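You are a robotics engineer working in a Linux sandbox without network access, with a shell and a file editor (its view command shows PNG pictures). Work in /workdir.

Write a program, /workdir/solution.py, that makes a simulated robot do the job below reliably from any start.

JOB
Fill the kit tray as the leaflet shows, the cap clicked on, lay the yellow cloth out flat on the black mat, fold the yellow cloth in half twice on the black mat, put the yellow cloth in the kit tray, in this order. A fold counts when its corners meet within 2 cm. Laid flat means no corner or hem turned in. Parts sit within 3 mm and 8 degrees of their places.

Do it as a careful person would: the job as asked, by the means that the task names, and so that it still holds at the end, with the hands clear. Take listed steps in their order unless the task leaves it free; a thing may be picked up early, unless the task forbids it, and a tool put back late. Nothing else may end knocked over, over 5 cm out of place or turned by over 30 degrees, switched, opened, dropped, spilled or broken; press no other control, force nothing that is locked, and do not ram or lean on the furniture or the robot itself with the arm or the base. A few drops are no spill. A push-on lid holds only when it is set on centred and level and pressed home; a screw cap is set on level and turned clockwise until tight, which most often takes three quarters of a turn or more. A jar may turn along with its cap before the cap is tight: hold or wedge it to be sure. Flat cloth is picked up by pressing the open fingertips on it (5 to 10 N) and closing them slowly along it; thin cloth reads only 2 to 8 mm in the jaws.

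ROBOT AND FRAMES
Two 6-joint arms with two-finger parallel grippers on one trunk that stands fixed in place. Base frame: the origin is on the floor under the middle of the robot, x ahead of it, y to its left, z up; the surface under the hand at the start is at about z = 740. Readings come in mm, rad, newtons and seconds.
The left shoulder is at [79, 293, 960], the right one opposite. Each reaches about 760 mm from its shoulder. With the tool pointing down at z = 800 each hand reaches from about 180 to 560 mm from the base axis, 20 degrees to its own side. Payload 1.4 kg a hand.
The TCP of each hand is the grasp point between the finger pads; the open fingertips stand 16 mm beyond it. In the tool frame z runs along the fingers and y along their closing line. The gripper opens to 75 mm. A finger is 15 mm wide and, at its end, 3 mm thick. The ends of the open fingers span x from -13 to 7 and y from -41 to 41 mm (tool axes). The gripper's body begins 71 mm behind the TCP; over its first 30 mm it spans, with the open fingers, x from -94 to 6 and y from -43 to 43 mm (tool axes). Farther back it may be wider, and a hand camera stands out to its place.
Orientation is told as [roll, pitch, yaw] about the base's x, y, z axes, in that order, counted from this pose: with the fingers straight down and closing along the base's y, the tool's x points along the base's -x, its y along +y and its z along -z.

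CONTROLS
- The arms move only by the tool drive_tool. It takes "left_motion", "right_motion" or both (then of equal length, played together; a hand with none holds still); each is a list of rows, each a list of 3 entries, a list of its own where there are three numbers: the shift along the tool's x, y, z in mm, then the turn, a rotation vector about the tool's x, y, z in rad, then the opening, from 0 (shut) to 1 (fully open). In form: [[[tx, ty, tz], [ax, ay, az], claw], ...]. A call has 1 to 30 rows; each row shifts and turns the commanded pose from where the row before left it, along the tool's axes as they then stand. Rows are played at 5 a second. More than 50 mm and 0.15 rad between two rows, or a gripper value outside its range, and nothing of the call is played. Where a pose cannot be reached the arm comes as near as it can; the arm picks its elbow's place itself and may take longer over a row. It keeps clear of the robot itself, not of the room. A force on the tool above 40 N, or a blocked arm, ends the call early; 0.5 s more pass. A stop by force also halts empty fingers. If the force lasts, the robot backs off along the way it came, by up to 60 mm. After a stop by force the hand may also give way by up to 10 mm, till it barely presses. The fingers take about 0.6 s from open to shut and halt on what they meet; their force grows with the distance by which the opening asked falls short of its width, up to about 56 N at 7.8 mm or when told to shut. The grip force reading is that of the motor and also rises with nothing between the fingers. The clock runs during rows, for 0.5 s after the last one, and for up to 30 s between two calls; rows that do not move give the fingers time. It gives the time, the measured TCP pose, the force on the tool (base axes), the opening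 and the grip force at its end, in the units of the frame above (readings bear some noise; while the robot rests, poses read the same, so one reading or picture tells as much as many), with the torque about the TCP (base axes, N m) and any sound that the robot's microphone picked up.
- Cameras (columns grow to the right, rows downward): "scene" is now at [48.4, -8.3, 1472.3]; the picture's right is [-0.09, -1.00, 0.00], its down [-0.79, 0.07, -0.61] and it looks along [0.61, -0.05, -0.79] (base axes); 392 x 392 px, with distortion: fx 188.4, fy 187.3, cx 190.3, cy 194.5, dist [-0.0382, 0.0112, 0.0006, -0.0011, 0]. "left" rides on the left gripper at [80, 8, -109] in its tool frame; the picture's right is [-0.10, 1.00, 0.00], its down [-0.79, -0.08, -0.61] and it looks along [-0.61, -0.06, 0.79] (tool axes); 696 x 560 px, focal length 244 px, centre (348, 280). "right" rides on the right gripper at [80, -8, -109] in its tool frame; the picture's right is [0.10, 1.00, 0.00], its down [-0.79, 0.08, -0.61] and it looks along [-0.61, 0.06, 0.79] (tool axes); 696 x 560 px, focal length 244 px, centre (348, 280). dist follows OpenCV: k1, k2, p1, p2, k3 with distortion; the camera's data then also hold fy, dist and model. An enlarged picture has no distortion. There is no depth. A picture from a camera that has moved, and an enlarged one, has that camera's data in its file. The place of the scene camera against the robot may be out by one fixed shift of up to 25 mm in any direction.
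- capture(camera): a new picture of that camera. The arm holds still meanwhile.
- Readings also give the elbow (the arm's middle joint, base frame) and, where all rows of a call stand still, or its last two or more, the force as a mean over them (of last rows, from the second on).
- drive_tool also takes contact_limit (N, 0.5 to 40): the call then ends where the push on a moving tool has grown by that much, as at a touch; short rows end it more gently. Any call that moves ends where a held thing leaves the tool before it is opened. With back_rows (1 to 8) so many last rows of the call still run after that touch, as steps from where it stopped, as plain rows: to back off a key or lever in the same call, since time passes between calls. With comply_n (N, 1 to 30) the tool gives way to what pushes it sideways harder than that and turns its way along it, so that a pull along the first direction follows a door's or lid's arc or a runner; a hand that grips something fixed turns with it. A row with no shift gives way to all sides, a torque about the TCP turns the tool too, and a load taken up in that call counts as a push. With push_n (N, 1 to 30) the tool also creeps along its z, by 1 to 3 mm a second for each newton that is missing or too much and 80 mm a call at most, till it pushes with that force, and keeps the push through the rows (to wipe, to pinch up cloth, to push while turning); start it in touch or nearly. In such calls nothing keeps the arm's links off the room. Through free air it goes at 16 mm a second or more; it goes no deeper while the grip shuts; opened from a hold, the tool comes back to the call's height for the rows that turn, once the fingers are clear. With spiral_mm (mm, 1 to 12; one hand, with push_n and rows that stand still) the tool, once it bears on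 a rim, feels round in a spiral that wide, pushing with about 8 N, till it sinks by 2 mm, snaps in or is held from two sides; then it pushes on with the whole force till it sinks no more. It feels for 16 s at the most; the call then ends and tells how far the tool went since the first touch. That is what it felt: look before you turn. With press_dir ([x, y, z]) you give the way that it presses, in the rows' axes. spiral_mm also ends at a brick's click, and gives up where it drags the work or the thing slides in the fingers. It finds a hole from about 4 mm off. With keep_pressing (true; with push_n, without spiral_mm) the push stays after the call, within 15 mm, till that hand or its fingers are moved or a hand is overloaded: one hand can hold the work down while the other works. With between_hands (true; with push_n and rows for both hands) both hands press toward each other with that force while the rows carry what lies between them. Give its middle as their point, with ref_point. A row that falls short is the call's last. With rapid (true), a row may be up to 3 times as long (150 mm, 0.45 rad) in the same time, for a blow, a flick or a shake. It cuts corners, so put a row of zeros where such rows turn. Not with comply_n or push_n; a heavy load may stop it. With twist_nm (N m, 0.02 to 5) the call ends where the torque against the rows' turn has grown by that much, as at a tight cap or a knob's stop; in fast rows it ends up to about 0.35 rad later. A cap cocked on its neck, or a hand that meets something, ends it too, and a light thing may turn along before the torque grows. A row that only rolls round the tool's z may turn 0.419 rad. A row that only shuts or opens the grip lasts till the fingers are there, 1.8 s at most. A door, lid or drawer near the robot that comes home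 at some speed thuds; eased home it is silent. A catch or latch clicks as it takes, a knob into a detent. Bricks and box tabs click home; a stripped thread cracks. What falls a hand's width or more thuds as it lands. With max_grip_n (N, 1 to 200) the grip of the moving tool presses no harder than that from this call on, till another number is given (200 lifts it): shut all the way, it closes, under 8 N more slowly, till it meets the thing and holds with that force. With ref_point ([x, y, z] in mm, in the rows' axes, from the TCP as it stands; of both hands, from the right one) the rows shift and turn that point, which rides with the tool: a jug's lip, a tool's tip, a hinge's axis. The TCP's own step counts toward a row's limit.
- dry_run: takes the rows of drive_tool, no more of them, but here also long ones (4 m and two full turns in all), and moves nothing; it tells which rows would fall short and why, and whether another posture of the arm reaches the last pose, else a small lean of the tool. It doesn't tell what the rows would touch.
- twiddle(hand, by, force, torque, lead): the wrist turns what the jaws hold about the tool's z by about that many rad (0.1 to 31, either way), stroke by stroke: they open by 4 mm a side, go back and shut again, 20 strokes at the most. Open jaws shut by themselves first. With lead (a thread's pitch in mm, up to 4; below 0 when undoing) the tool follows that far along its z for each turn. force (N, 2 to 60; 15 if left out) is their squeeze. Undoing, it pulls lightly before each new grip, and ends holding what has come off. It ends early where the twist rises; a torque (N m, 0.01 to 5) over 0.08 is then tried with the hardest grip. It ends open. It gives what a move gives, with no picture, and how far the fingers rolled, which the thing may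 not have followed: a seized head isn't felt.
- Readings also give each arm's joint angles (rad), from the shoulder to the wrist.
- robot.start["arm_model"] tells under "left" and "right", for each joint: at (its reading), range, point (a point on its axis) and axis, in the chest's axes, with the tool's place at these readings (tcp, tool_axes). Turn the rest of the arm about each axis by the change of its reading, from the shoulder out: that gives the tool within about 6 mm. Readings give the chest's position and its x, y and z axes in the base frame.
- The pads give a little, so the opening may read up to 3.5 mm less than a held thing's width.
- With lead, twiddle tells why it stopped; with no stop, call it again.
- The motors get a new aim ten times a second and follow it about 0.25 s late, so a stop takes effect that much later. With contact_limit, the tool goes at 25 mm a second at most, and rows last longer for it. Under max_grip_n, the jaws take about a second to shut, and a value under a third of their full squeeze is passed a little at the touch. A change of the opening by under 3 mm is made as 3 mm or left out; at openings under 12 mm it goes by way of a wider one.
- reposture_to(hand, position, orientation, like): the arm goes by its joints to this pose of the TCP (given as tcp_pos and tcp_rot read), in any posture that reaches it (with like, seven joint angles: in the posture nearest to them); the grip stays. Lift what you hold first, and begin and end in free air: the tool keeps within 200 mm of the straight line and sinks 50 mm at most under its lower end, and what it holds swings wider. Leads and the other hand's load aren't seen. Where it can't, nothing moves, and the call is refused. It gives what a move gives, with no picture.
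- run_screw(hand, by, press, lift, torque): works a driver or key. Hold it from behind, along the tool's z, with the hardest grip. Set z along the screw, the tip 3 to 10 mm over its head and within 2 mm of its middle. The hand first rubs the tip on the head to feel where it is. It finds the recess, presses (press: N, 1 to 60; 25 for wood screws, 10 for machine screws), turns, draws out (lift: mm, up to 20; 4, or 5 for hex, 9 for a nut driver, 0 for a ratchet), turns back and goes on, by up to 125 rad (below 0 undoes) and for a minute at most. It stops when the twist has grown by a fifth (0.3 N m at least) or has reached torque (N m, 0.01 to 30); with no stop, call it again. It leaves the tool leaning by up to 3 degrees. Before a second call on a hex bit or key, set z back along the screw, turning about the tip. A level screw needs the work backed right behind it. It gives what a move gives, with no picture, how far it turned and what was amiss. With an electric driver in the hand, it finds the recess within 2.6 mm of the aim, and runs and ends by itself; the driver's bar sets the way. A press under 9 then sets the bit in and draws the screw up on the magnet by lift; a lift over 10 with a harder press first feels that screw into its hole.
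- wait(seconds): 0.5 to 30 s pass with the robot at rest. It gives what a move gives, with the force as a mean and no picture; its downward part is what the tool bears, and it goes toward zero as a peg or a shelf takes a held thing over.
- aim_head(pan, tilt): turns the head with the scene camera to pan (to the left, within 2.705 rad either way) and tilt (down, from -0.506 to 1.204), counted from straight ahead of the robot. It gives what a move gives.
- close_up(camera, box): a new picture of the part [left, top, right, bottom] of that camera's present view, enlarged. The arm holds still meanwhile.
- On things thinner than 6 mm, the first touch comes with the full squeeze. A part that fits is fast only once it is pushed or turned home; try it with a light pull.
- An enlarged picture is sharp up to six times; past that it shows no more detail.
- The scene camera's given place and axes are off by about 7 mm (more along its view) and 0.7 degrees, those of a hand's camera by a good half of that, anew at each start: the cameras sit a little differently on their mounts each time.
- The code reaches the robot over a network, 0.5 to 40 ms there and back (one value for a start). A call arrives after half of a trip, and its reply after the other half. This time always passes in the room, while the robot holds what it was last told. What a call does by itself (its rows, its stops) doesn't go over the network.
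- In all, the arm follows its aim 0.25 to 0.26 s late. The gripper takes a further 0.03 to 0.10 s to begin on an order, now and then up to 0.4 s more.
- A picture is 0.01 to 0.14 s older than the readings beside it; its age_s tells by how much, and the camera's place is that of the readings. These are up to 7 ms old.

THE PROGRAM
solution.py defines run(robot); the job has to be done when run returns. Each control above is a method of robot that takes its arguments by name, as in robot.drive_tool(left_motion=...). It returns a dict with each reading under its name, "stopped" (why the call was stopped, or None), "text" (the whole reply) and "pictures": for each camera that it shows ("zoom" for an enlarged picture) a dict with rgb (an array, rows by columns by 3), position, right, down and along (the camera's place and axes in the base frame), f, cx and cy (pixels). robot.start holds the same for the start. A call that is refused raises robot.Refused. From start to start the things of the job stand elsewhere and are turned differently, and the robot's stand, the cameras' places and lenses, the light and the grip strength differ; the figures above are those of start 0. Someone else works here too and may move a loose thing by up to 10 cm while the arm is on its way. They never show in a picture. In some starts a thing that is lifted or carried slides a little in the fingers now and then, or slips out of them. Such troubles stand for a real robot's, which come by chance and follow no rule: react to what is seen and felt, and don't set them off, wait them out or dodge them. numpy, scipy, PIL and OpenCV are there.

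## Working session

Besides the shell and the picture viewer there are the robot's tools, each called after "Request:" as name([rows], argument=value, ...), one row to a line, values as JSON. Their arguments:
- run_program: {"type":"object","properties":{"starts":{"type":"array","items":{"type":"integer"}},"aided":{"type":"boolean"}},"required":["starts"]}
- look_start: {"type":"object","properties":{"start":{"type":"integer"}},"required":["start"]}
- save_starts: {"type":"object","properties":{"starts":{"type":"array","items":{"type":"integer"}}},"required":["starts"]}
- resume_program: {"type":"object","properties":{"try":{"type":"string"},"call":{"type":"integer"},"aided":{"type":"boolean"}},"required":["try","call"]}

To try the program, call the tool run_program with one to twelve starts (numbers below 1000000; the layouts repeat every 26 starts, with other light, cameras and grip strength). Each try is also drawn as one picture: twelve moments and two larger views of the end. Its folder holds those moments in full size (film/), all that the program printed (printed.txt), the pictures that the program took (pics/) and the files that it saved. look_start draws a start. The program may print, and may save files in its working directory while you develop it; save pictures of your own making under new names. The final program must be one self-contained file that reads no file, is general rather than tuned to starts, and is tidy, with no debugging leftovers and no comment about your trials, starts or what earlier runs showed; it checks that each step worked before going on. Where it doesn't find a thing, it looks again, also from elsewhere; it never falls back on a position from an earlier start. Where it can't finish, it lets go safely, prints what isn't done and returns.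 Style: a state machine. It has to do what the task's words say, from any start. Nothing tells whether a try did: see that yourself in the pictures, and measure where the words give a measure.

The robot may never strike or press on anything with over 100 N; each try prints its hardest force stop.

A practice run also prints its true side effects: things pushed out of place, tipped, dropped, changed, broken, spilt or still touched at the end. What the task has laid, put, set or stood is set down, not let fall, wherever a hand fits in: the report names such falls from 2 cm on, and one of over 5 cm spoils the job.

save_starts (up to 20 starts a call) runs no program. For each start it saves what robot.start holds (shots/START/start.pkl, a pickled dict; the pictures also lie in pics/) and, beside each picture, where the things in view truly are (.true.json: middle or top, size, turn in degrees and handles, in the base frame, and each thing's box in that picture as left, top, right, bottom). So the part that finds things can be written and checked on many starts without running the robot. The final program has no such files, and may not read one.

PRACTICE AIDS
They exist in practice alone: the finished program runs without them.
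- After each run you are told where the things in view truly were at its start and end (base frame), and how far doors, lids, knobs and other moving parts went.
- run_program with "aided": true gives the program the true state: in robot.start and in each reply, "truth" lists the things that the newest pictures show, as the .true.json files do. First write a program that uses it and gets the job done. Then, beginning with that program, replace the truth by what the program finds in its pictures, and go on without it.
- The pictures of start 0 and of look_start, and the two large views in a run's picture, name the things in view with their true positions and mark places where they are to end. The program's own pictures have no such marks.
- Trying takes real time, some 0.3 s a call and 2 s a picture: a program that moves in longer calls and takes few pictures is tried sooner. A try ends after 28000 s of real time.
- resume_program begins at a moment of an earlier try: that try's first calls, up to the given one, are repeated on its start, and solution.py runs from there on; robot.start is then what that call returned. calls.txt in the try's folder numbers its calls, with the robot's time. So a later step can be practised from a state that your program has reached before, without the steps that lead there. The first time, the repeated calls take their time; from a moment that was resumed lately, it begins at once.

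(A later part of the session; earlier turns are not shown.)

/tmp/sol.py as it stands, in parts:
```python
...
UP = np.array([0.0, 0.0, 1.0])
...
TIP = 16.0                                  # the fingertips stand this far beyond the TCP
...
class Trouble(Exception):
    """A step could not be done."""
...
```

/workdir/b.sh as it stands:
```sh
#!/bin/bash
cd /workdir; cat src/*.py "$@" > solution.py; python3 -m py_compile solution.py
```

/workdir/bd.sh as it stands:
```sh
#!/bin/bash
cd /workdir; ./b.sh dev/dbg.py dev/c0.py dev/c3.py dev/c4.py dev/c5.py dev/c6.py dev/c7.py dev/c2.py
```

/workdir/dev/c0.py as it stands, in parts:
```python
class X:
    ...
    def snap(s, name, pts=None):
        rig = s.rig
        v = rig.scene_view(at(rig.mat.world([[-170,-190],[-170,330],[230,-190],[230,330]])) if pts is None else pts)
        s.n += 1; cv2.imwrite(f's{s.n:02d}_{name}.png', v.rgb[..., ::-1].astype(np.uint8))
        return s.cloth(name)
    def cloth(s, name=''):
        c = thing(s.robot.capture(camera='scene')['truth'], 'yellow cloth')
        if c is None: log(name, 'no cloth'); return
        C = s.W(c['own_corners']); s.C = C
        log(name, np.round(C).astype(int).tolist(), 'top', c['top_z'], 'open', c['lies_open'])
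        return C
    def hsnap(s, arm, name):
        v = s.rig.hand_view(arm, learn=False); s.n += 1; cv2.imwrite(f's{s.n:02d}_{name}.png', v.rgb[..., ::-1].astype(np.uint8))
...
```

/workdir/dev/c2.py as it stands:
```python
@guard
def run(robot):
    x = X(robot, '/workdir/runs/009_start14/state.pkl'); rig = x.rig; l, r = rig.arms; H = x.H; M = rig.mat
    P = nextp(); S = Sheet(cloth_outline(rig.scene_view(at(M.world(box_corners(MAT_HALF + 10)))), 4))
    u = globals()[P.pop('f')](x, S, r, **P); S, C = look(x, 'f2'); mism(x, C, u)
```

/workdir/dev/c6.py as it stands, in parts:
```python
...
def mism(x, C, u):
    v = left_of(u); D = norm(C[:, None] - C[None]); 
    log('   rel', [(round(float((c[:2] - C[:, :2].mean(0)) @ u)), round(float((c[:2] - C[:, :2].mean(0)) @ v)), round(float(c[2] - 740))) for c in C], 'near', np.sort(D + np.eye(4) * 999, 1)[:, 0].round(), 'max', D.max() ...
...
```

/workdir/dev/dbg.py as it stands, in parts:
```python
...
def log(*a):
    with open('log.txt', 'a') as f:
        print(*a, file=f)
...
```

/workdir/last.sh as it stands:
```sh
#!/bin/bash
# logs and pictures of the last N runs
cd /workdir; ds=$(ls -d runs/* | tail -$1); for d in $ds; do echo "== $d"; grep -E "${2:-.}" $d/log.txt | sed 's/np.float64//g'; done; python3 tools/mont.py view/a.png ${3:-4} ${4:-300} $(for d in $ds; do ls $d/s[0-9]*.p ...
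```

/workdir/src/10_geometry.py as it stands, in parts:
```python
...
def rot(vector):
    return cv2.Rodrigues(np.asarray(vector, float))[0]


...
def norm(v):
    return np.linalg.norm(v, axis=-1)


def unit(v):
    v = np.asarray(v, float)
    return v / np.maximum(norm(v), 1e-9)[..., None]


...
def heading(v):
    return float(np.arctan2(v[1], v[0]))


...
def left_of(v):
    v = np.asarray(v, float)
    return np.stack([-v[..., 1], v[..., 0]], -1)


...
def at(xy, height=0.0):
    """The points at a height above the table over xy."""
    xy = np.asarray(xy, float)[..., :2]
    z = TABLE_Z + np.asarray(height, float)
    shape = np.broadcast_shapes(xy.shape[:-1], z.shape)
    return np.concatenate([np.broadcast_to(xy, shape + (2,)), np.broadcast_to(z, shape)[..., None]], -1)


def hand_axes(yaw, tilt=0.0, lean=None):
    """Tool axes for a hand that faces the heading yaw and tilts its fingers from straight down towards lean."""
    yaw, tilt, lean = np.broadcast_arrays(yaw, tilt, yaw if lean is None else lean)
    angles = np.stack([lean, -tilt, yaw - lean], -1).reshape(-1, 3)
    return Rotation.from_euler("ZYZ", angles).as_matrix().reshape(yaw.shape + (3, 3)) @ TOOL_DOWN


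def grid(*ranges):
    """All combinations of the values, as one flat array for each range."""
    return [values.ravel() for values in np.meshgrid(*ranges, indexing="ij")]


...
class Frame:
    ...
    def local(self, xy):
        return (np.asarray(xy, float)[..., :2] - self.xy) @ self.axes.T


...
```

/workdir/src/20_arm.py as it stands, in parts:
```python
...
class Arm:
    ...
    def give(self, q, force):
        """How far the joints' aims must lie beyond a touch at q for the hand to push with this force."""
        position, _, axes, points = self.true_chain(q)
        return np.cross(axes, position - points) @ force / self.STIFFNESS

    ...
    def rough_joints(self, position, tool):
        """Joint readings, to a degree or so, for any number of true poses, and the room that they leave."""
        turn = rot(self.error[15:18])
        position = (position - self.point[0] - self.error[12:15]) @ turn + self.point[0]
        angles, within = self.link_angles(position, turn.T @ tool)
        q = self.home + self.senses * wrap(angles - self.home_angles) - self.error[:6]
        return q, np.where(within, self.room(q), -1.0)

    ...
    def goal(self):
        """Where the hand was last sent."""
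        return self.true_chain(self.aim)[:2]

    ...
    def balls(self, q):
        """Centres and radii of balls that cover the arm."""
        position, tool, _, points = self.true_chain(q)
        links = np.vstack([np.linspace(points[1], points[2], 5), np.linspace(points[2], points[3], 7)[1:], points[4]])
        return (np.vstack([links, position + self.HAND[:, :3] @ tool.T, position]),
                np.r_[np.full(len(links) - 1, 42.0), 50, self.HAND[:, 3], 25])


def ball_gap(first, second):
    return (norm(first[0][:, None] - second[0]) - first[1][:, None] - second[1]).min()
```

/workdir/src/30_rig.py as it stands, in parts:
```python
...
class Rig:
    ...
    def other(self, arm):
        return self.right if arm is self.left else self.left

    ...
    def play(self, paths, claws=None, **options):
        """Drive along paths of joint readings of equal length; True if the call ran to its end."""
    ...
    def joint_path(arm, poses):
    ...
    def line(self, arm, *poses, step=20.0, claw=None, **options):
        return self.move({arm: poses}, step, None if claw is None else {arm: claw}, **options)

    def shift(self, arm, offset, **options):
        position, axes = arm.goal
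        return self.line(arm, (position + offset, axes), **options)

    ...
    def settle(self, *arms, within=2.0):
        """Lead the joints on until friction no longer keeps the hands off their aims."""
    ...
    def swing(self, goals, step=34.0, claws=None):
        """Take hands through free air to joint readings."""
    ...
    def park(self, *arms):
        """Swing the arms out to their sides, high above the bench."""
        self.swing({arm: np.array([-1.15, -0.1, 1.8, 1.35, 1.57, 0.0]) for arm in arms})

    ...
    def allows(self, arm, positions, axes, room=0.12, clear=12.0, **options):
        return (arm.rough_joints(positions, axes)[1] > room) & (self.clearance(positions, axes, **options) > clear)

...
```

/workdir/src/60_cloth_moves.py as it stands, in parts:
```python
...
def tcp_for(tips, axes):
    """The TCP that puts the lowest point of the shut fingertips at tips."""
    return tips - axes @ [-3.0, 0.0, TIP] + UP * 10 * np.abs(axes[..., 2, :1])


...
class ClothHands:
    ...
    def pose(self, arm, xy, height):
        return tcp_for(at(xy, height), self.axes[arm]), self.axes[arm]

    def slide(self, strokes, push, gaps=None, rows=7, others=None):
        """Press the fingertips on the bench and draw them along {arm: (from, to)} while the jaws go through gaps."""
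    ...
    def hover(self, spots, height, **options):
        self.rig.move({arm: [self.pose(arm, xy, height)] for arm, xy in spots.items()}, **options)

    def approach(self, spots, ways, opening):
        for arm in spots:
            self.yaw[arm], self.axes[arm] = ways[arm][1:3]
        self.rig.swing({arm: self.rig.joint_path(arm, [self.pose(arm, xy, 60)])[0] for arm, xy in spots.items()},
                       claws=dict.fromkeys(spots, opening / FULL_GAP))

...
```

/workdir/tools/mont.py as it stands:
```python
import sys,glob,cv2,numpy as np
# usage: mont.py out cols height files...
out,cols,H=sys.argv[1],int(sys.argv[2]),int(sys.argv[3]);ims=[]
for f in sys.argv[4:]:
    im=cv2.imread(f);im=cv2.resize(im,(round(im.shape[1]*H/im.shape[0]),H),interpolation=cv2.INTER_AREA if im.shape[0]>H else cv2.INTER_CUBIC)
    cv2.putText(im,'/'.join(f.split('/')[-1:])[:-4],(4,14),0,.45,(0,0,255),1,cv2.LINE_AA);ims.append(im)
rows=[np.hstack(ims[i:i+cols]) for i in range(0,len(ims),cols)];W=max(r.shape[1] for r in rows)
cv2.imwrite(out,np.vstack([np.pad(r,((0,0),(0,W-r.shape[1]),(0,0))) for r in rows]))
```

View /workdir/view/a.png

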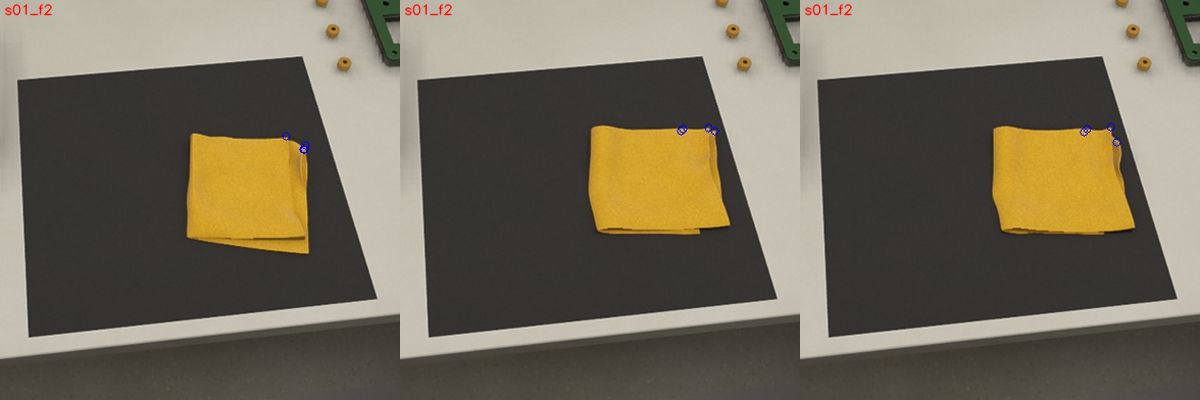

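```bash
cd /workdir; cat > dev/c7.py <<'EOF'
def pad_corners(x, S):
    L = x.rig.mat.local(S.corners)
    return [S.corners[(L @ d).argmax()] for d in ([1, 1], [-1, 1], [-1, -1], [1, -1])]
def scoop_axes(d, tilt, sense):
    return hand_axes(heading(d) + sense * np.pi / 2, tilt, heading(d))
def jaw_pose(xy, h, R, gap):
    y = R[:, 1] * np.sign(R[2, 1])
    return at(xy, h) - R @ [-3, 0, TIP] + y * (gap / 2 + 3) + UP * 10 * abs(R[2, 0]), R
def scoop(x, a, edge, d, R, depth=25, opening=40, push=3, run=18):
    rig = x.rig; pose = lambda k, h, gap: jaw_pose(edge + d * k, h, R, gap)
    rig.swing({a: rig.joint_path(a, [pose(-run, 50, opening)])[0]}, claws={a: opening / 75}); rig.line(a, pose(-run, 12, opening)); rig.settle(a); rig.line(a, pose(-run, 1, opening), step=6)
    qs = rig.joint_path(a, [pose(k, 0, opening) for k in np.r_[-run, np.linspace(-run, depth, 8)]])
    rig.play({a: [q + a.give(q, -UP * push) for q in qs]}); x.cloth('scooped'); x.hsnap(a, 'scooped')
    gaps = np.linspace(opening, 3, 6); rig.play({a: rig.joint_path(a, [pose(depth, 1, g) for g in gaps])}, {a: (gaps - 3) / 75}); rig.line(a, pose(depth, 4, 3), claw=0); log('pinch', a.gap)
def page(x, S, a, end='left', alpha=45, side=12, depth=28, tilt=.9, top=105, short=0, lat=0, push=3):
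    rig = x.rig; H = x.H; fl, nl, nr, fr = pad_corners(x, S); c0, c1 = (nl, nr) if end == 'left' else (nr, nl); n = unit(c1 - c0); sense = 1 if end == 'left' else -1; b = left_of(n) * sense
    al = np.radians(alpha); d = b * np.cos(al) + n * np.sin(al); R0 = scoop_axes(d, tilt, sense); edge = c0 + n * side
    x.cloth('before'); scoop(x, a, edge, d, R0, depth, push=push); C = x.cloth('gripped')
    p = edge + d * depth; mid = (c0 + c1) / 2; q = p + n * (2 * (mid - p) @ n - short) + b * lat
    poses = []
    for phi in np.linspace(0, np.pi, 9)[1:]:
        s = (1 - np.cos(phi)) / 2; bend = (np.pi / 2 - tilt) * np.cos(phi)
        flat = scoop_axes(d, np.pi / 2, sense); turn = rot(np.r_[left_of(n), 0] * phi); R = turn @ rot(np.r_[left_of(d), 0] * bend) @ flat
        tip = at(p + (q - p) * s, 9 + (top - 9) * np.sin(phi)); poses.append((tip - R @ [-3, 0, TIP], R))
    rig.line(a, *poses[:4]); x.snap('mid'); rig.line(a, *poses[4:]); mism(x, x.snap('over'), n)
    R = a.goal[1]; y = R[:, 1] * np.sign(R[2, 1]); rig.line(a, (a.goal[0] + y * 10, R), claw=25 / 75, step=4); back = -unit(R[:2, 2])
    rig.shift(a, np.r_[back, 0] * 45, step=10); rig.shift(a, UP * 50); rig.park(a); return n
EOF
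./bd.sh; cat > dev/queue.txt <<'EOF'
f='page', end='left'
f='page', end='right'
f='page', end='right', alpha=25, side=18
EOF
```

```text
(no output)
```

Request:
resume_program(try="runs/050_start14", call=383, aided=true)

```text
start 14: the program ran to its end; ended at 673 s after 25 calls; force stops 0; side effects: none; picture: runs/094_start14/film.png
truly, at the start (base frame, mm): screen spray middle [640.0, -219.0, 784.0], turned -47.0 degrees; dust brush middle [585.0, -173.0, 776.0], turned 101.0 degrees; swab tube middle [591.0, -88.0, 773.0], turned 122.0 degrees; spray cap middle [489.0, -113.0, 753.0], turned 57.0 degrees; yellow cloth middle [362.0, 198.0, 759.0], its own corners [[320.0, 298.0, 741.0], [368.0, 220.0, 741.0], [449.0, 172.0, 757.0], [278.0, 156.0, 741.0]], 30% lying open; black mat top [422.0, -135.0, 740.0], turned -90.0 degrees; kit tray top [545.0, 154.0, 744.0], turned -90.0 degrees; kit tray middle [545.0, 185.0, 755.0], turned -90.0 degrees; thumb nut middle [555.0, -355.0, 745.0], turned -90.0 degrees; thumb nut middle [607.0, -355.0, 745.0], turned -90.0 degrees; face plate middle [635.0, -470.0, 755.0], turned -90.0 degrees; panel rest middle [635.0, -470.0, 746.0], turned -90.0 degrees
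truly, at the end (base frame, mm): screen spray middle [370.0, -478.0, 784.0], turned -85.0 degrees; dust brush middle [298.0, -479.0, 776.0], turned 49.0 degrees; swab tube middle [359.0, -549.0, 773.0], turned 61.0 degrees; spray cap middle [300.0, -551.0, 753.0], turned -3.0 degrees; yellow cloth middle [410.0, -205.0, 745.0], its own corners [[487.0, -243.0, 754.0], [482.0, -243.0, 749.0], [465.0, -263.0, 753.0], [441.0, -275.0, 743.0]], 28% lying open; black mat top [422.0, -135.0, 740.0], turned -90.0 degrees; kit tray top [553.0, 162.0, 744.0], turned -89.0 degrees
```

Request:
resume_program(try="runs/050_start14", call=383, aided=true)

```text
start 14: the program ran to its end; ended at 674 s after 28 calls; force stops 1, the hardest at 40 N; side effects: none; picture: runs/095_start14/film.png
truly, at the start (base frame, mm): screen spray middle [640.0, -219.0, 784.0], turned -47.0 degrees; dust brush middle [585.0, -173.0, 776.0], turned 101.0 degrees; swab tube middle [591.0, -88.0, 773.0], turned 122.0 degrees; spray cap middle [489.0, -113.0, 753.0], turned 57.0 degrees; yellow cloth middle [362.0, 198.0, 759.0], its own corners [[320.0, 298.0, 741.0], [368.0, 220.0, 741.0], [449.0, 172.0, 757.0], [278.0, 156.0, 741.0]], 30% lying open; black mat top [422.0, -135.0, 740.0], turned -90.0 degrees; kit tray top [545.0, 154.0, 744.0], turned -90.0 degrees; kit tray middle [545.0, 185.0, 755.0], turned -90.0 degrees; thumb nut middle [555.0, -355.0, 745.0], turned -90.0 degrees; thumb nut middle [607.0, -355.0, 745.0], turned -90.0 degrees; face plate middle [635.0, -470.0, 755.0], turned -90.0 degrees; panel rest middle [635.0, -470.0, 746.0], turned -90.0 degrees
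truly, at the end (base frame, mm): screen spray middle [370.0, -478.0, 784.0], turned -85.0 degrees; dust brush middle [298.0, -479.0, 776.0], turned 49.0 degrees; swab tube middle [359.0, -549.0, 773.0], turned 61.0 degrees; spray cap middle [300.0, -551.0, 753.0], turned -3.0 degrees; yellow cloth middle [397.0, -62.0, 746.0], its own corners [[397.0, -30.0, 743.0], [387.0, -111.0, 753.0], [466.0, -5.0, 741.0], [455.0, -7.0, 754.0]], 27% lying open; black mat top [422.0, -135.0, 740.0], turned -90.0 degrees; kit tray top [553.0, 162.0, 744.0], turned -89.0 degrees
```

```bash
cd /workdir; ./last.sh 2 . 4 400 | cut -c1-170
```

```text
== runs/094_start14
PARAMS f='page', end='left'
before [[471, -238, 753], [463, -236, 749], [474, 13, 741], [464, 11, 754]] top 754.0 open 0.51
scooped [[471, -238, 753], [463, -236, 749], [474, 13, 741], [464, 11, 754]] top 762.0 open 0.51
pinch 2.5
gripped [[471, -238, 753], [463, -235, 749], [473, 13, 741], [463, 10, 754]] top 774.0 open 0.5
mid [[475, -224, 753], [466, -223, 749], [388, -39, 819], [406, -45, 835]] top 877.0 open 0.33
over [[485, -221, 753], [479, -220, 749], [462, -241, 753], [437, -252, 743]] top 771.0 open 0.28
   rel [(-12, 19, 13), (-13, 13, 9), (7, -4, 13), (18, -29, 3)] near [ 7.  7. 27. 29.] max 58.0
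f2 [[485, -220, 754], [480, -220, 749], [463, -240, 753], [439, -252, 743]] top 759.0 open 0.28
  area 18888 sides [132. 123. 150. 109.] diag [182. 182.] true diag [30. 52.] call 25
   rel [(-13, 18, 14), (-13, 13, 9), (7, -4, 13), (19, -28, 3)] near [ 7.  7. 27. 29.] max 57.0
== runs/095_start14
PARAMS f='page', end='right'
before [[471, -238, 753], [463, -236, 749], [474, 13, 741], [464, 11, 754]] top 754.0 open 0.51
scooped [[471, -238, 753], [463, -236, 749], [474, 13, 741], [464, 11, 754]] top 754.0 open 0.51
pinch 2.1
gripped [[475, -234, 751], [467, -232, 749], [473, 15, 741], [463, 13, 754]] top 768.0 open 0.49
mid [[424, -57, 774], [383, -178, 774], [475, 7, 741], [465, 5, 754]] top 870.0 open 0.34
over [[406, -16, 743], [395, -100, 753], [476, 7, 741], [466, 5, 754]] top 767.0 open 0.27
   rel [(10, 30, 3), (-74, 41, 13), (33, -40, 1), (31, -30, 14)] near [65. 85. 17. 17.] max 135.0
f2 [[395, -7, 743], [385, -88, 753], [464, 18, 741], [453, 16, 754]] top 771.0 open 0.27
  area 17485 sides [125. 131. 124. 127.] diag [183. 175.] true diag [ 73. 124.] call 28
   rel [(8, 29, 3), (-73, 39, 13), (33, -40, 1), (31, -29, 14)] near [63. 82. 17. 17.] max 133.0
```

View /workdir/view/a.png

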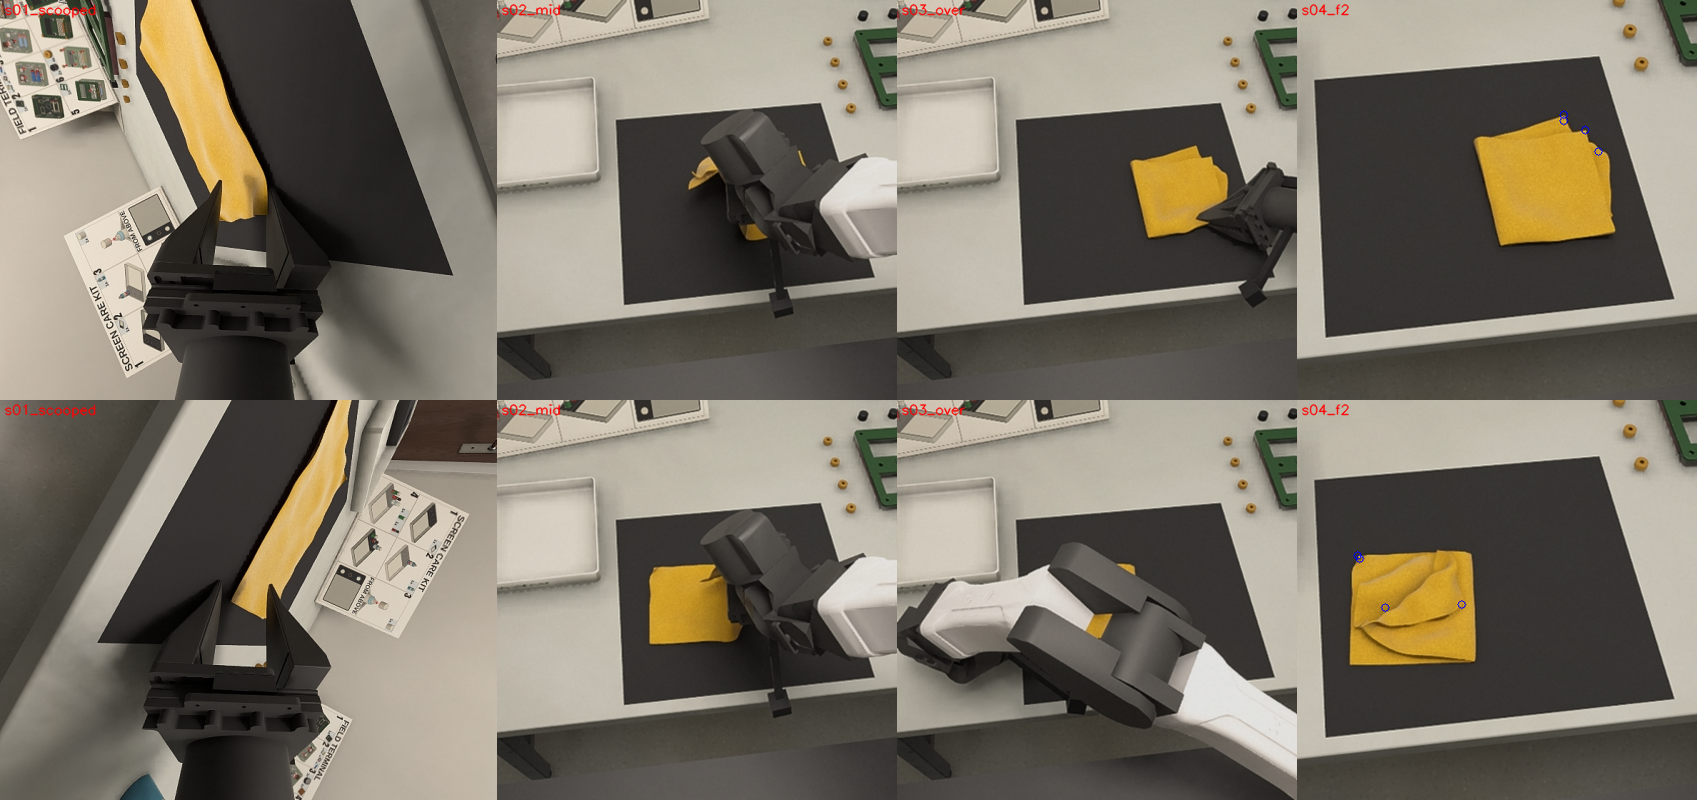

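```bash
cd /workdir; grep drive_tool runs/095*/spy.txt | cut -c1-260 | sed -n 3,12p; cat >> dev/c7.py <<'EOF'
def jaw_tip(a):
    p, R = a.pose; y = R[:, 1] * np.sign(R[2, 1]); return p + R @ [-3, 0, TIP] - y * (a.gap / 2 + 3)
def creep(x, a, R, points, opening, push):
    rig = x.rig; qs = rig.joint_path(a, [jaw_pose(p, 0, R, opening) for p in points]); rig.play({a: [q + a.give(q, -UP * push) for q in qs]}); aim = points[-1]
    for k in range(3):
        miss = points[-1] - jaw_tip(a)[:2]
        if norm(miss) < 2.5: break
        aim = aim + miss; q = rig.joint_path(a, [jaw_pose(aim, 0, R, opening)])[0]; rig.play({a: [q + a.give(q, -UP * push)]})
    log('creep', k, (aim - points[-1]).round(), miss.round(1), a.force)
def zipper(x, S, a, end='left', alpha=35, side=22, depth=22, stop=18, tilt=.9, top=100, short=0, lat=0, push=2, opening=40):
    rig = x.rig; H = x.H; fl, nl, nr, fr = pad_corners(x, S); c0, c1, f0, f1 = (nl, nr, fl, fr) if end == 'left' else (nr, nl, fr, fl); n = unit(c1 - c0); sense = 1 if end == 'left' else -1; b = left_of(n) * sense
    al = np.radians(alpha); d = b * np.cos(al) + n * np.sin(al); R = scoop_axes(d, tilt, sense); edge = c0 + n * side; p0 = edge - d * 18; p1 = edge + d * 12; p = f0 + n * depth - b * stop
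    C = x.cloth('before'); mv = np.argsort((C[:, :2] - f0) @ n)
    rig.swing({a: rig.joint_path(a, [jaw_pose(p0, 50, R, opening)])[0]}, claws={a: opening / 75}); rig.line(a, jaw_pose(p0, 12, R, opening)); rig.settle(a); rig.line(a, jaw_pose(p0, 1, R, opening), step=6)
    creep(x, a, R, np.linspace(p0, p1, 6), opening, push); x.cloth('in'); x.hsnap(a, 'in')
    creep(x, a, R, np.linspace(p1, p, 10)[1:], opening, push); x.cloth('slid'); x.hsnap(a, 'slid')
    gaps = np.linspace(opening, 3, 6); rig.play({a: rig.joint_path(a, [jaw_pose(p, 1, R, g) for g in gaps])}, {a: (gaps - 3) / 75}); rig.line(a, jaw_pose(p, 4, R, 3), claw=0); log('pinch', a.gap)
    C = x.cloth('gripped'); p = jaw_tip(a)[:2]; log('corners from tip', (C[mv[:2], :2] - p).round().tolist())
    K = C[mv[2:], :2].mean(0); off = p - C[mv[:2], :2].mean(0); q = K + b * (off @ b + lat) - n * (off @ n + short)
    poses = []
    for phi in np.linspace(0, np.pi, 9)[1:]:
        s = (1 - np.cos(phi)) / 2; bend = (np.pi / 2 - tilt) * np.cos(phi)
        flat = scoop_axes(d, np.pi / 2, sense); turn = rot(np.r_[left_of(n), 0] * phi); R = turn @ rot(np.r_[left_of(d), 0] * bend) @ flat
        tip = at(p + (q - p) * s, 14 + (top - 14) * np.sin(phi)); poses.append((tip - R @ [-3, 0, TIP], R))
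    rig.line(a, *poses[:4]); x.cloth('mid'); rig.line(a, *poses[4:]); mism(x, x.snap('over'), n)
    R = a.goal[1]; y = R[:, 1] * np.sign(R[2, 1]); rig.line(a, (a.goal[0] + y * 10, R), claw=25 / 75, step=4); back = -unit(R[:2, 2])
    rig.shift(a, np.r_[unit(back + n), 0] * 45, step=10); rig.shift(a, UP * 50); rig.park(a); return n
EOF
./bd.sh; cat > dev/queue.txt <<'EOF'
f='zipper', end='left'
f='zipper', end='right'
EOF
```

```text
7 651.3 drive_tool {'right_motion': 1}  right joints allow a turn about the tool's z of: [1.571, -2.793] [[326.2, -250.4, 774.2], 40.1, [-1.3, 0.3, 1.1]]
8 652.0 drive_tool {'right_motion': 1}  right joints allow a turn about the tool's z of: [1.571, -2.793] [[329.9, -251.7, 775.3], 40.1, [1.1, 0.5, -1.0]]
9 653.0 drive_tool {'right_motion': 2}  right joints allow a turn about the tool's z of: [1.571, -2.793] [[327.5, -251.0, 764.8], 40.1, [-1.6, 1.0, 3.6]]
10 654.5 drive_tool {'right_motion': 9} stopped in row 6 (right hand): the force on the tool passed its limit at 40 N (the readings are from after the stop); the commanded pose is now the measured one right joints allow a turn about the tool's z of: [1.396, -2
13 656.4 drive_tool {'right_motion': 6}  right joints allow a turn about the tool's z of: [1.396, -2.967] | stops so far: 1, the hardest at 40 N [[353.8, -225.4, 753.6], 2.1, [-0.8, 0.7, 4.3]]
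14 657.1 drive_tool {'right_motion': 1}  right joints allow a turn about the tool's z of: [1.396, -2.967] | stops so far: 1, the hardest at 40 N [[351.5, -225.0, 754.4], 2.1, [1.0, 0.7, -4.7]]
16 660.3 drive_tool {'right_motion': 13}  right joints allow a turn about the tool's z of: [1.571, -2.618] | stops so far: 1, the hardest at 40 N [[353.8, -132.1, 851.5], 2.1, [-2.5, -2.9, 0.3]]
19 663.6 drive_tool {'right_motion': 13}  right joints allow a turn about the tool's z of: [1.745, -2.443] | stops so far: 1, the hardest at 40 N [[357.2, -29.6, 763.6], 2.0, [-2.6, -8.8, 4.2]]
22 664.9 drive_tool {'right_motion': 3}  right joints allow a turn about the tool's z of: [1.745, -2.443] | stops so far: 1, the hardest at 40 N [[362.5, -34.8, 770.5], 25.0, [1.1, 6.4, -2.7]]
23 666.4 drive_tool {'right_motion': 5}  right joints allow a turn about the tool's z of: [1.571, -2.094] | stops so far: 1, the hardest at 40 N [[329.8, -2.8, 769.9], 25.0, [-1.5, -8.2, 2.8]]
```

Request:
resume_program(try="runs/050_start14", call=383, aided=true)

```text
start 14: the program ran to its end; ended at 684 s after 38 calls; force stops 3, the hardest at 40 N; side effects: none; picture: runs/096_start14/film.png
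truly, at the start (base frame, mm): screen spray middle [640.0, -219.0, 784.0], turned -47.0 degrees; dust brush middle [585.0, -173.0, 776.0], turned 101.0 degrees; swab tube middle [591.0, -88.0, 773.0], turned 122.0 degrees; spray cap middle [489.0, -113.0, 753.0], turned 57.0 degrees; yellow cloth middle [362.0, 198.0, 759.0], its own corners [[320.0, 298.0, 741.0], [368.0, 220.0, 741.0], [449.0, 172.0, 757.0], [278.0, 156.0, 741.0]], 30% lying open; black mat top [422.0, -135.0, 740.0], turned -90.0 degrees; kit tray top [545.0, 154.0, 744.0], turned -90.0 degrees; kit tray middle [545.0, 185.0, 755.0], turned -90.0 degrees; thumb nut middle [555.0, -355.0, 745.0], turned -90.0 degrees; thumb nut middle [607.0, -355.0, 745.0], turned -90.0 degrees; face plate middle [635.0, -470.0, 755.0], turned -90.0 degrees; panel rest middle [635.0, -470.0, 746.0], turned -90.0 degrees
truly, at the end (base frame, mm): screen spray middle [370.0, -478.0, 784.0], turned -85.0 degrees; dust brush middle [298.0, -479.0, 776.0], turned 49.0 degrees; swab tube middle [359.0, -549.0, 773.0], turned 61.0 degrees; spray cap middle [300.0, -551.0, 753.0], turned -3.0 degrees; yellow cloth middle [407.0, -218.0, 746.0], its own corners [[467.0, -267.0, 753.0], [464.0, -264.0, 749.0], [454.0, -293.0, 743.0], [431.0, -302.0, 741.0]], 30% lying open; black mat top [422.0, -135.0, 740.0], turned -90.0 degrees; kit tray top [561.0, 161.0, 744.0], turned -86.0 degrees
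```

Request:
resume_program(try="runs/050_start14", call=383, aided=true)

```text
start 14: the program ran to its end; ended at 659 s after 16 calls; force stops 7, the hardest at 60 N; side effects: care cloth is still touched; picture: runs/097_start14/film.png
truly, at the start (base frame, mm): screen spray middle [640.0, -219.0, 784.0], turned -47.0 degrees; dust brush middle [585.0, -173.0, 776.0], turned 101.0 degrees; swab tube middle [591.0, -88.0, 773.0], turned 122.0 degrees; spray cap middle [489.0, -113.0, 753.0], turned 57.0 degrees; yellow cloth middle [362.0, 198.0, 759.0], its own corners [[320.0, 298.0, 741.0], [368.0, 220.0, 741.0], [449.0, 172.0, 757.0], [278.0, 156.0, 741.0]], 30% lying open; black mat top [422.0, -135.0, 740.0], turned -90.0 degrees; kit tray top [545.0, 154.0, 744.0], turned -90.0 degrees; kit tray middle [545.0, 185.0, 755.0], turned -90.0 degrees; thumb nut middle [555.0, -355.0, 745.0], turned -90.0 degrees; thumb nut middle [607.0, -355.0, 745.0], turned -90.0 degrees; face plate middle [635.0, -470.0, 755.0], turned -90.0 degrees; panel rest middle [635.0, -470.0, 746.0], turned -90.0 degrees
truly, at the end (base frame, mm): screen spray middle [370.0, -478.0, 784.0], turned -85.0 degrees; yellow cloth middle [415.0, -134.0, 743.0], its own corners [[474.0, -261.0, 753.0], [466.0, -258.0, 749.0], [476.0, -10.0, 741.0], [466.0, -12.0, 754.0]], 51% lying open; black mat top [422.0, -135.0, 740.0], turned -90.0 degrees; kit tray top [553.0, 162.0, 744.0], turned -89.0 degrees; thumb nut middle [555.0, -355.0, 745.0], turned -90.0 degrees; thumb nut middle [607.0, -355.0, 745.0], turned -90.0 degrees; thumb nut middle [659.0, -355.0, 745.0], turned -90.0 degrees; panel rest middle [635.0, -470.0, 746.0], turned -90.0 degrees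; face plate middle [635.0, -470.0, 755.0], turned -90.0 degrees
```

```bash
cd /workdir; ./last.sh 2 . 4 400 | cut -c1-170
```

```text
== runs/096_start14
PARAMS f='zipper', end='left'
before [[471, -238, 753], [463, -236, 749], [474, 13, 741], [464, 11, 754]] top 754.0 open 0.51
creep 2 [  4. -14.] [-7.8  4.1] [-1.5 -3.3  4.7]
in [[471, -238, 753], [463, -236, 749], [474, 12, 741], [464, 10, 754]] top 769.0 open 0.5
creep 2 [ 29. -21.] [-0.8 -5.5] [-5.3  0.8  4. ]
slid [[458, -249, 753], [452, -245, 749], [527, -12, 741], [516, -11, 755]] top 789.0 open 0.49
pinch 2.5
gripped [[456, -251, 753], [450, -247, 749], [523, -7, 741], [509, -10, 755]] top 785.0 open 0.49
corners from tip [[67.0, 3.0], [53.0, -0.0]]
mid [[460, -248, 752], [453, -244, 749], [486, -135, 844], [470, -145, 843]] top 859.0 open 0.28
over [[464, -244, 753], [461, -241, 749], [452, -266, 742], [429, -276, 741]] top 796.0 open 0.27
   rel [(-13, 13, 13), (-16, 10, 9), (9, 0, 2), (19, -23, 1)] near [ 6.  6. 25. 25.] max 49.0
f2 [[465, -244, 753], [462, -241, 749], [452, -270, 743], [429, -279, 741]] top 765.0 open 0.3
  area 18664 sides [136. 120. 123. 138.] diag [178. 187.] true diag [31. 51.] call 38
   rel [(-14, 13, 13), (-17, 10, 9), (11, 0, 3), (20, -23, 1)] near [ 6.  6. 25. 25.] max 52.0
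== runs/097_start14
PARAMS f='zipper', end='right'
before [[471, -238, 753], [463, -236, 749], [474, 13, 741], [464, 11, 754]] top 754.0 open 0.51
creep 2 [61. 40.] [19.3 12.3] [ 1. -1.  1.]
in [[471, -238, 753], [463, -236, 749], [474, 13, 741], [464, 11, 754]] top 754.0 open 0.51
CRASH ()[P.pop('f')](x, S, r, **P); S, C = look(x, 'f2'); mism(x, C, u)
  File "solution.py", line 1637, in zipper
    creep(x, a, R, np.linspace(p1, p, 10)[1:], opening, push); x.cloth('slid'); x.hsnap(a, 'slid')
    ~~~~~^^^^^^^^^^^^^^^^^^^^^^^^^^^^^^^^^^^^^^^^^^^^^^^^^^^^
  File "solution.py", line 1629, in creep
    aim = aim + miss; q = rig.joint_path(a, [jaw_pose(aim, 0, R, opening)])[0]; rig.play({a: [q + a.give(q, -UP * push)]})
                          ~~~~~~~~~~~~~~^^^^^^^^^^^^^^^^^^^^^^^^^^^^^^^^^^^
  File "solution.py", line 596, in joint_path
    raise Trouble(f"the {arm.name} hand cannot reach {np.round(pose[0])}")
<run_path>.Trouble: the right hand cannot reach [ 794. -227.  768.]
```

View /workdir/view/a.png

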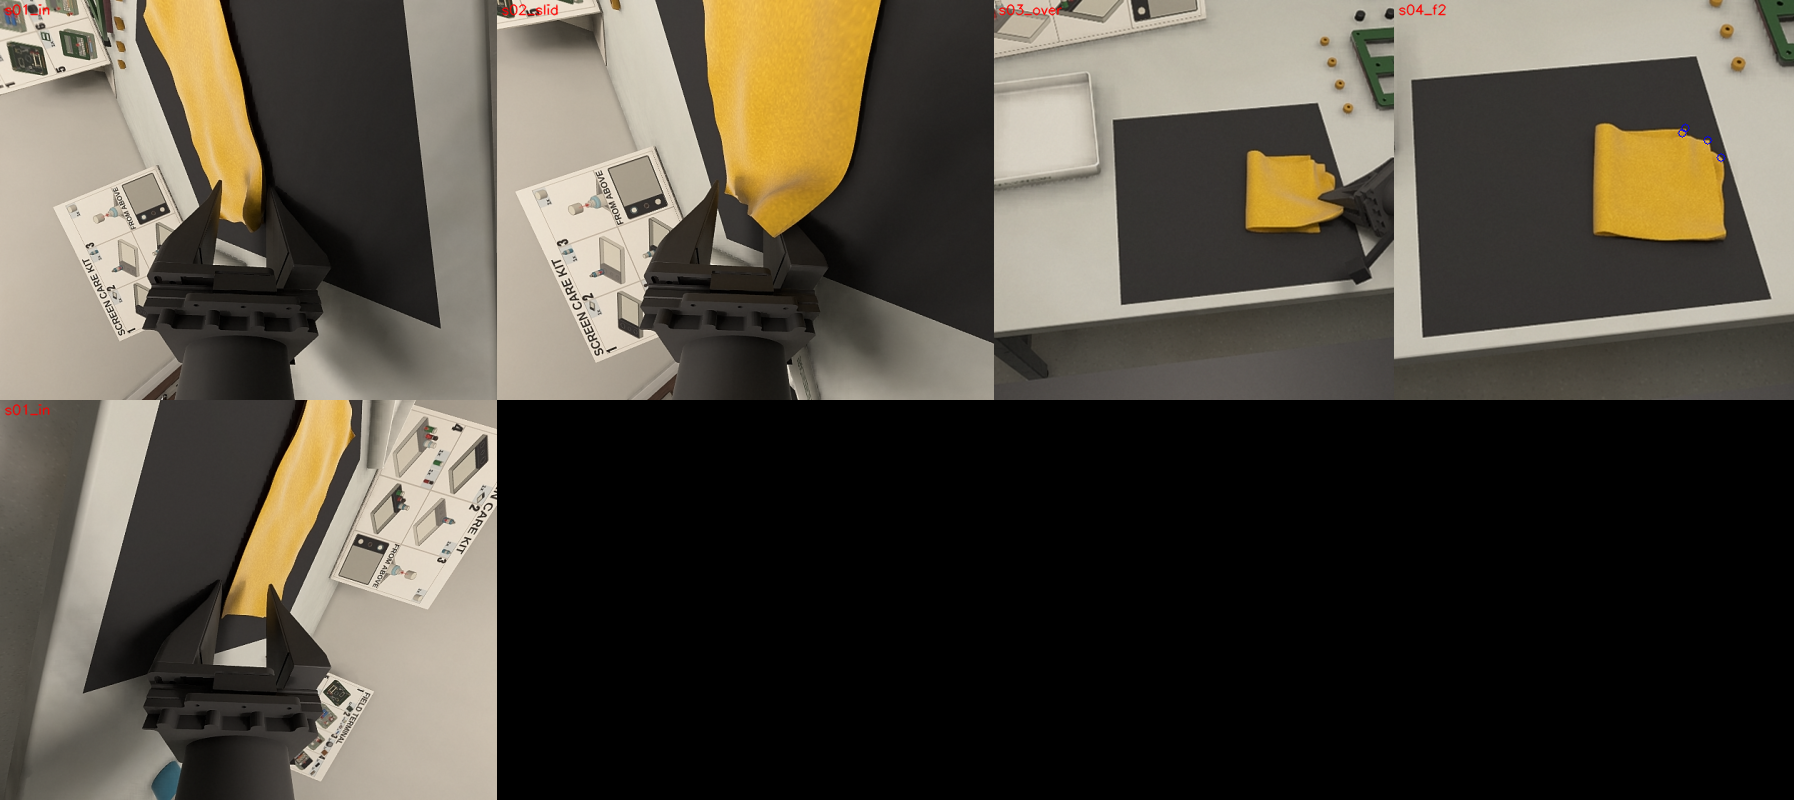

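```bash
cd /workdir; cat >> dev/c7.py <<'EOF'
def pin(x, a, p, avoid, push=6):
    rig = x.rig; H = x.H; o = rig.other(a); out = heading(p - a.base)
    yaw, tilt, lean = grid(out + np.arange(-5, 6) * .3, np.arange(0, 1.0, .1), out + np.arange(-4, 5) * .3); R = hand_axes(yaw, tilt, lean)
    good = np.all([rig.allows(a, tcp_for(at(p, h), R), R) for h in (0, 70)], 0); cost = tilt + .1 * (yaw - out) ** 2; J = a.rough_joints(tcp_for(at(p), R), R)[0]
    for i in sorted(np.flatnonzero(good), key=cost.__getitem__):
        gap = min(ball_gap(a.balls(J[i]), o.balls(q)) for q in avoid)
        if gap > 18: break
    else: raise Trouble('no pin')
    log('pin', (yaw[i] - out).round(2), tilt[i], (lean[i] - out).round(2), gap)
    H.approach({a: p}, {a: (0, yaw[i], R[i])}, 0); H.hover({a: p}, 30); rig.settle(a, within=3); H.hover({a: p}, 4, step=7); H.slide({a: (p, p)}, push, rows=2)
def skim(x, a, stations, opening, floor, per=4):
    """stations: (xy, R, height)"""
    rig = x.rig; fix = np.zeros(3); tr = []
    for i in range(0, len(stations), per):
        part = stations[i:i + per]; qs = rig.joint_path(a, [(jaw_pose(p, floor + h, R, opening)[0] + fix, R) for p, R, h in part]); ok = rig.play({a: qs})
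        miss = at(part[-1][0], floor + part[-1][2]) - jaw_tip(a); tr.append((miss.round(1).tolist(), round(a.force[2])))
        if not ok: log('stopped'); break
        fix = fix + np.clip(miss * .7, -2, 2)
    log('skim', tr)
def zipper(x, S, a, end='left', a0=40, alpha=60, side=20, depth=18, stop=18, tilt=.9, t1=.8, t2=.7, top=100, short=0, lat=0, opening=40, pinned=False, h0=1.0, h1=2.5):
    rig = x.rig; H = x.H; fl, nl, nr, fr = pad_corners(x, S); c0, c1, f0, f1 = (nl, nr, fl, fr) if end == 'left' else (nr, nl, fr, fl); n = unit(c1 - c0); sense = 1 if end == 'left' else -1; b = left_of(n) * sense
    D = lambda al: b * np.cos(np.radians(al)) + n * np.sin(np.radians(al)); d = D(a0); R = scoop_axes(d, tilt, sense); edge = c0 + n * side; p0 = edge - d * 14; p1 = edge + d * 14; p = f0 + n * depth - b * stop
    C = x.cloth('before'); mv = np.argsort((C[:, :2] - f0) @ n); R1 = scoop_axes(D(alpha), t1, sense); o = rig.other(a)
    if pinned:
        pp = c0 + n * pinned + b * 30; pin(x, o, pp, rig.joint_path(a, [jaw_pose(p0, 0, R, opening), jaw_pose(p, 0, R1, opening)]))
    rig.swing({a: rig.joint_path(a, [jaw_pose(p0, 50, R, opening)])[0]}, claws={a: opening / 75}); rig.line(a, jaw_pose(p0, 12, R, opening)); rig.settle(a); rig.line(a, jaw_pose(p0, 1, R, opening), step=6)
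    q = rig.joint_path(a, [jaw_pose(p0, 0, R, opening)])[0]; zs = []
    for f in (2, 5, 0):
        rig.play({a: [q + a.give(q, -UP * f)] * 2}); zs.append(jaw_tip(a)[2] - 740)
    floor = zs[1]; log('floor', np.array(zs))
    skim(x, a, [(p0, R, h0)] * 2, opening, floor, 1); skim(x, a, [(k, R, h0) for k in np.linspace(p0, p1, 9)[1:]], opening, floor, 2); x.cloth('in'); x.hsnap(a, 'in')
    sh = np.linspace(0, 1, 13)[1:]; skim(x, a, [(p1 + (p - p1) * s + n * min(0, ((p - p1) @ n)) * (min(3 * s, 1) - s), scoop_axes(D(a0 + (alpha - a0) * min(3 * s, 1)), tilt + (t1 - tilt) * min(3 * s, 1), sense), h1) for s in sh], opening, floor); x.cloth('slid'); x.hsnap(a, 'slid'); R = R1; d = D(alpha)
    gaps = np.linspace(opening, 3, 6); rig.play({a: rig.joint_path(a, [jaw_pose(p, floor + 3, R, g) for g in gaps])}, {a: (gaps - 3) / 75}); rig.line(a, jaw_pose(p, 5, R, 3), claw=0); log('pinch', a.gap)
    if pinned: H.hover({o: pp}, 6); H.hover({o: pp}, 60); rig.park(o)
    C = x.cloth('gripped'); p = jaw_tip(a)[:2]; log('corners from tip', (C[mv[:2], :2] - p).round().tolist())
    K = C[mv[2:], :2].mean(0); off = p - C[mv[:2], :2].mean(0); q = K + b * (off @ b + lat) - n * (off @ n + short)
    poses = []
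    for phi in np.linspace(0, np.pi, 9)[1:]:
        s = (1 - np.cos(phi)) / 2; bend = (np.pi / 2 - (t1 if phi < 1.57 else t2)) * np.cos(phi)
        flat = scoop_axes(d, np.pi / 2, sense); turn = rot(np.r_[left_of(n), 0] * phi); R = turn @ rot(np.r_[left_of(d), 0] * bend) @ flat
        tip = at(p + (q - p) * s, 14 + (top - 14) * np.sin(phi)); poses.append((tip - R @ [-3, 0, TIP], R))
    rig.line(a, *poses[:4]); x.cloth('mid'); rig.line(a, *poses[4:]); mism(x, x.snap('over'), n)
    R = a.goal[1]; y = R[:, 1] * np.sign(R[2, 1]); rig.line(a, (a.goal[0] + y * 10, R), claw=25 / 75, step=4); back = -unit(R[:2, 2])
    rig.shift(a, np.r_[unit(back + n), 0] * 35 + UP * 10, step=10); rig.shift(a, UP * 50); rig.park(a); return n
EOF
./bd.sh; cat > dev/queue.txt <<'EOF'
f='zipper', end='right', alpha=60, t2=.4
f='zipper', end='right', alpha=45, t2=.5, pinned=130
EOF
```

```text
(no output)
```

Request:
resume_program(try="runs/050_start14", call=383, aided=true)

```text
start 14: the program ran to its end; ended at 675 s after 33 calls; force stops 0; side effects: care cloth is still touched; picture: runs/098_start14/film.png
truly, at the start (base frame, mm): screen spray middle [640.0, -219.0, 784.0], turned -47.0 degrees; dust brush middle [585.0, -173.0, 776.0], turned 101.0 degrees; swab tube middle [591.0, -88.0, 773.0], turned 122.0 degrees; spray cap middle [489.0, -113.0, 753.0], turned 57.0 degrees; yellow cloth middle [362.0, 198.0, 759.0], its own corners [[320.0, 298.0, 741.0], [368.0, 220.0, 741.0], [449.0, 172.0, 757.0], [278.0, 156.0, 741.0]], 30% lying open; black mat top [422.0, -135.0, 740.0], turned -90.0 degrees; kit tray top [545.0, 154.0, 744.0], turned -90.0 degrees; kit tray middle [545.0, 185.0, 755.0], turned -90.0 degrees; thumb nut middle [555.0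, -355.0, 745.0], turned -90.0 degrees; thumb nut middle [607.0, -355.0, 745.0], turned -90.0 degrees; face plate middle [635.0, -470.0, 755.0], turned -90.0 degrees; panel rest middle [635.0, -470.0, 746.0], turned -90.0 degrees
truly, at the end (base frame, mm): screen spray middle [370.0, -478.0, 784.0], turned -85.0 degrees; dust brush middle [298.0, -479.0, 776.0], turned 49.0 degrees; swab tube middle [359.0, -549.0, 773.0], turned 61.0 degrees; spray cap middle [300.0, -551.0, 753.0], turned -3.0 degrees; yellow cloth middle [389.0, -22.0, 748.0], its own corners [[435.0, 70.0, 743.0], [431.0, 48.0, 743.0], [457.0, -6.0, 741.0], [445.0, -10.0, 754.0]], 31% lying open; black mat top [422.0, -135.0, 740.0], turned -90.0 degrees; kit tray middle [552.0, 193.0, 755.0], turned -89.0 degrees; thumb nut middle [555.0, -355.0, 745.0], turned -90.0 degrees
```

Request:
resume_program(try="runs/050_start14", call=383, aided=true)

```text
start 14: the program ran to its end; ended at 698 s after 44 calls; force stops 0; side effects: care cloth is still touched; picture: runs/099_start14/film.png
truly, at the start (base frame, mm): screen spray middle [640.0, -219.0, 784.0], turned -47.0 degrees; dust brush middle [585.0, -173.0, 776.0], turned 101.0 degrees; swab tube middle [591.0, -88.0, 773.0], turned 122.0 degrees; spray cap middle [489.0, -113.0, 753.0], turned 57.0 degrees; yellow cloth middle [362.0, 198.0, 759.0], its own corners [[320.0, 298.0, 741.0], [368.0, 220.0, 741.0], [449.0, 172.0, 757.0], [278.0, 156.0, 741.0]], 30% lying open; black mat top [422.0, -135.0, 740.0], turned -90.0 degrees; kit tray top [545.0, 154.0, 744.0], turned -90.0 degrees; kit tray middle [545.0, 185.0, 755.0], turned -90.0 degrees; thumb nut middle [555.0, -355.0, 745.0], turned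 -90.0 degrees; thumb nut middle [607.0, -355.0, 745.0], turned -90.0 degrees; face plate middle [635.0, -470.0, 755.0], turned -90.0 degrees; panel rest middle [635.0, -470.0, 746.0], turned -90.0 degrees
truly, at the end (base frame, mm): screen spray middle [370.0, -478.0, 784.0], turned -85.0 degrees; dust brush middle [298.0, -479.0, 776.0], turned 49.0 degrees; swab tube middle [359.0, -549.0, 773.0], turned 61.0 degrees; spray cap middle [300.0, -551.0, 753.0], turned -3.0 degrees; yellow cloth middle [425.0, -67.0, 747.0], its own corners [[470.0, -1.0, 761.0], [473.0, -6.0, 757.0], [470.0, 2.0, 741.0], [461.0, -2.0, 754.0]], 27% lying open; black mat top [422.0, -135.0, 740.0], turned -90.0 degrees; kit tray top [553.0, 162.0, 744.0], turned -89.0 degrees; kit tray middle [552.0, 193.0, 755.0], turned -89.0 degrees; thumb nut middle [555.0, -355.0, 745.0], turned -90.0 degrees; thumb nut middle [607.0, -355.0, 745.0], turned -90.0 degrees; thumb nut middle [659.0, -355.0, 745.0], turned -90.0 degrees; care kit leaflet middle [855.0, 77.0, 873.0], turned -81.0 degrees; thumb nut middle [711.0, -355.0, 745.0], turned -90.0 degrees
```

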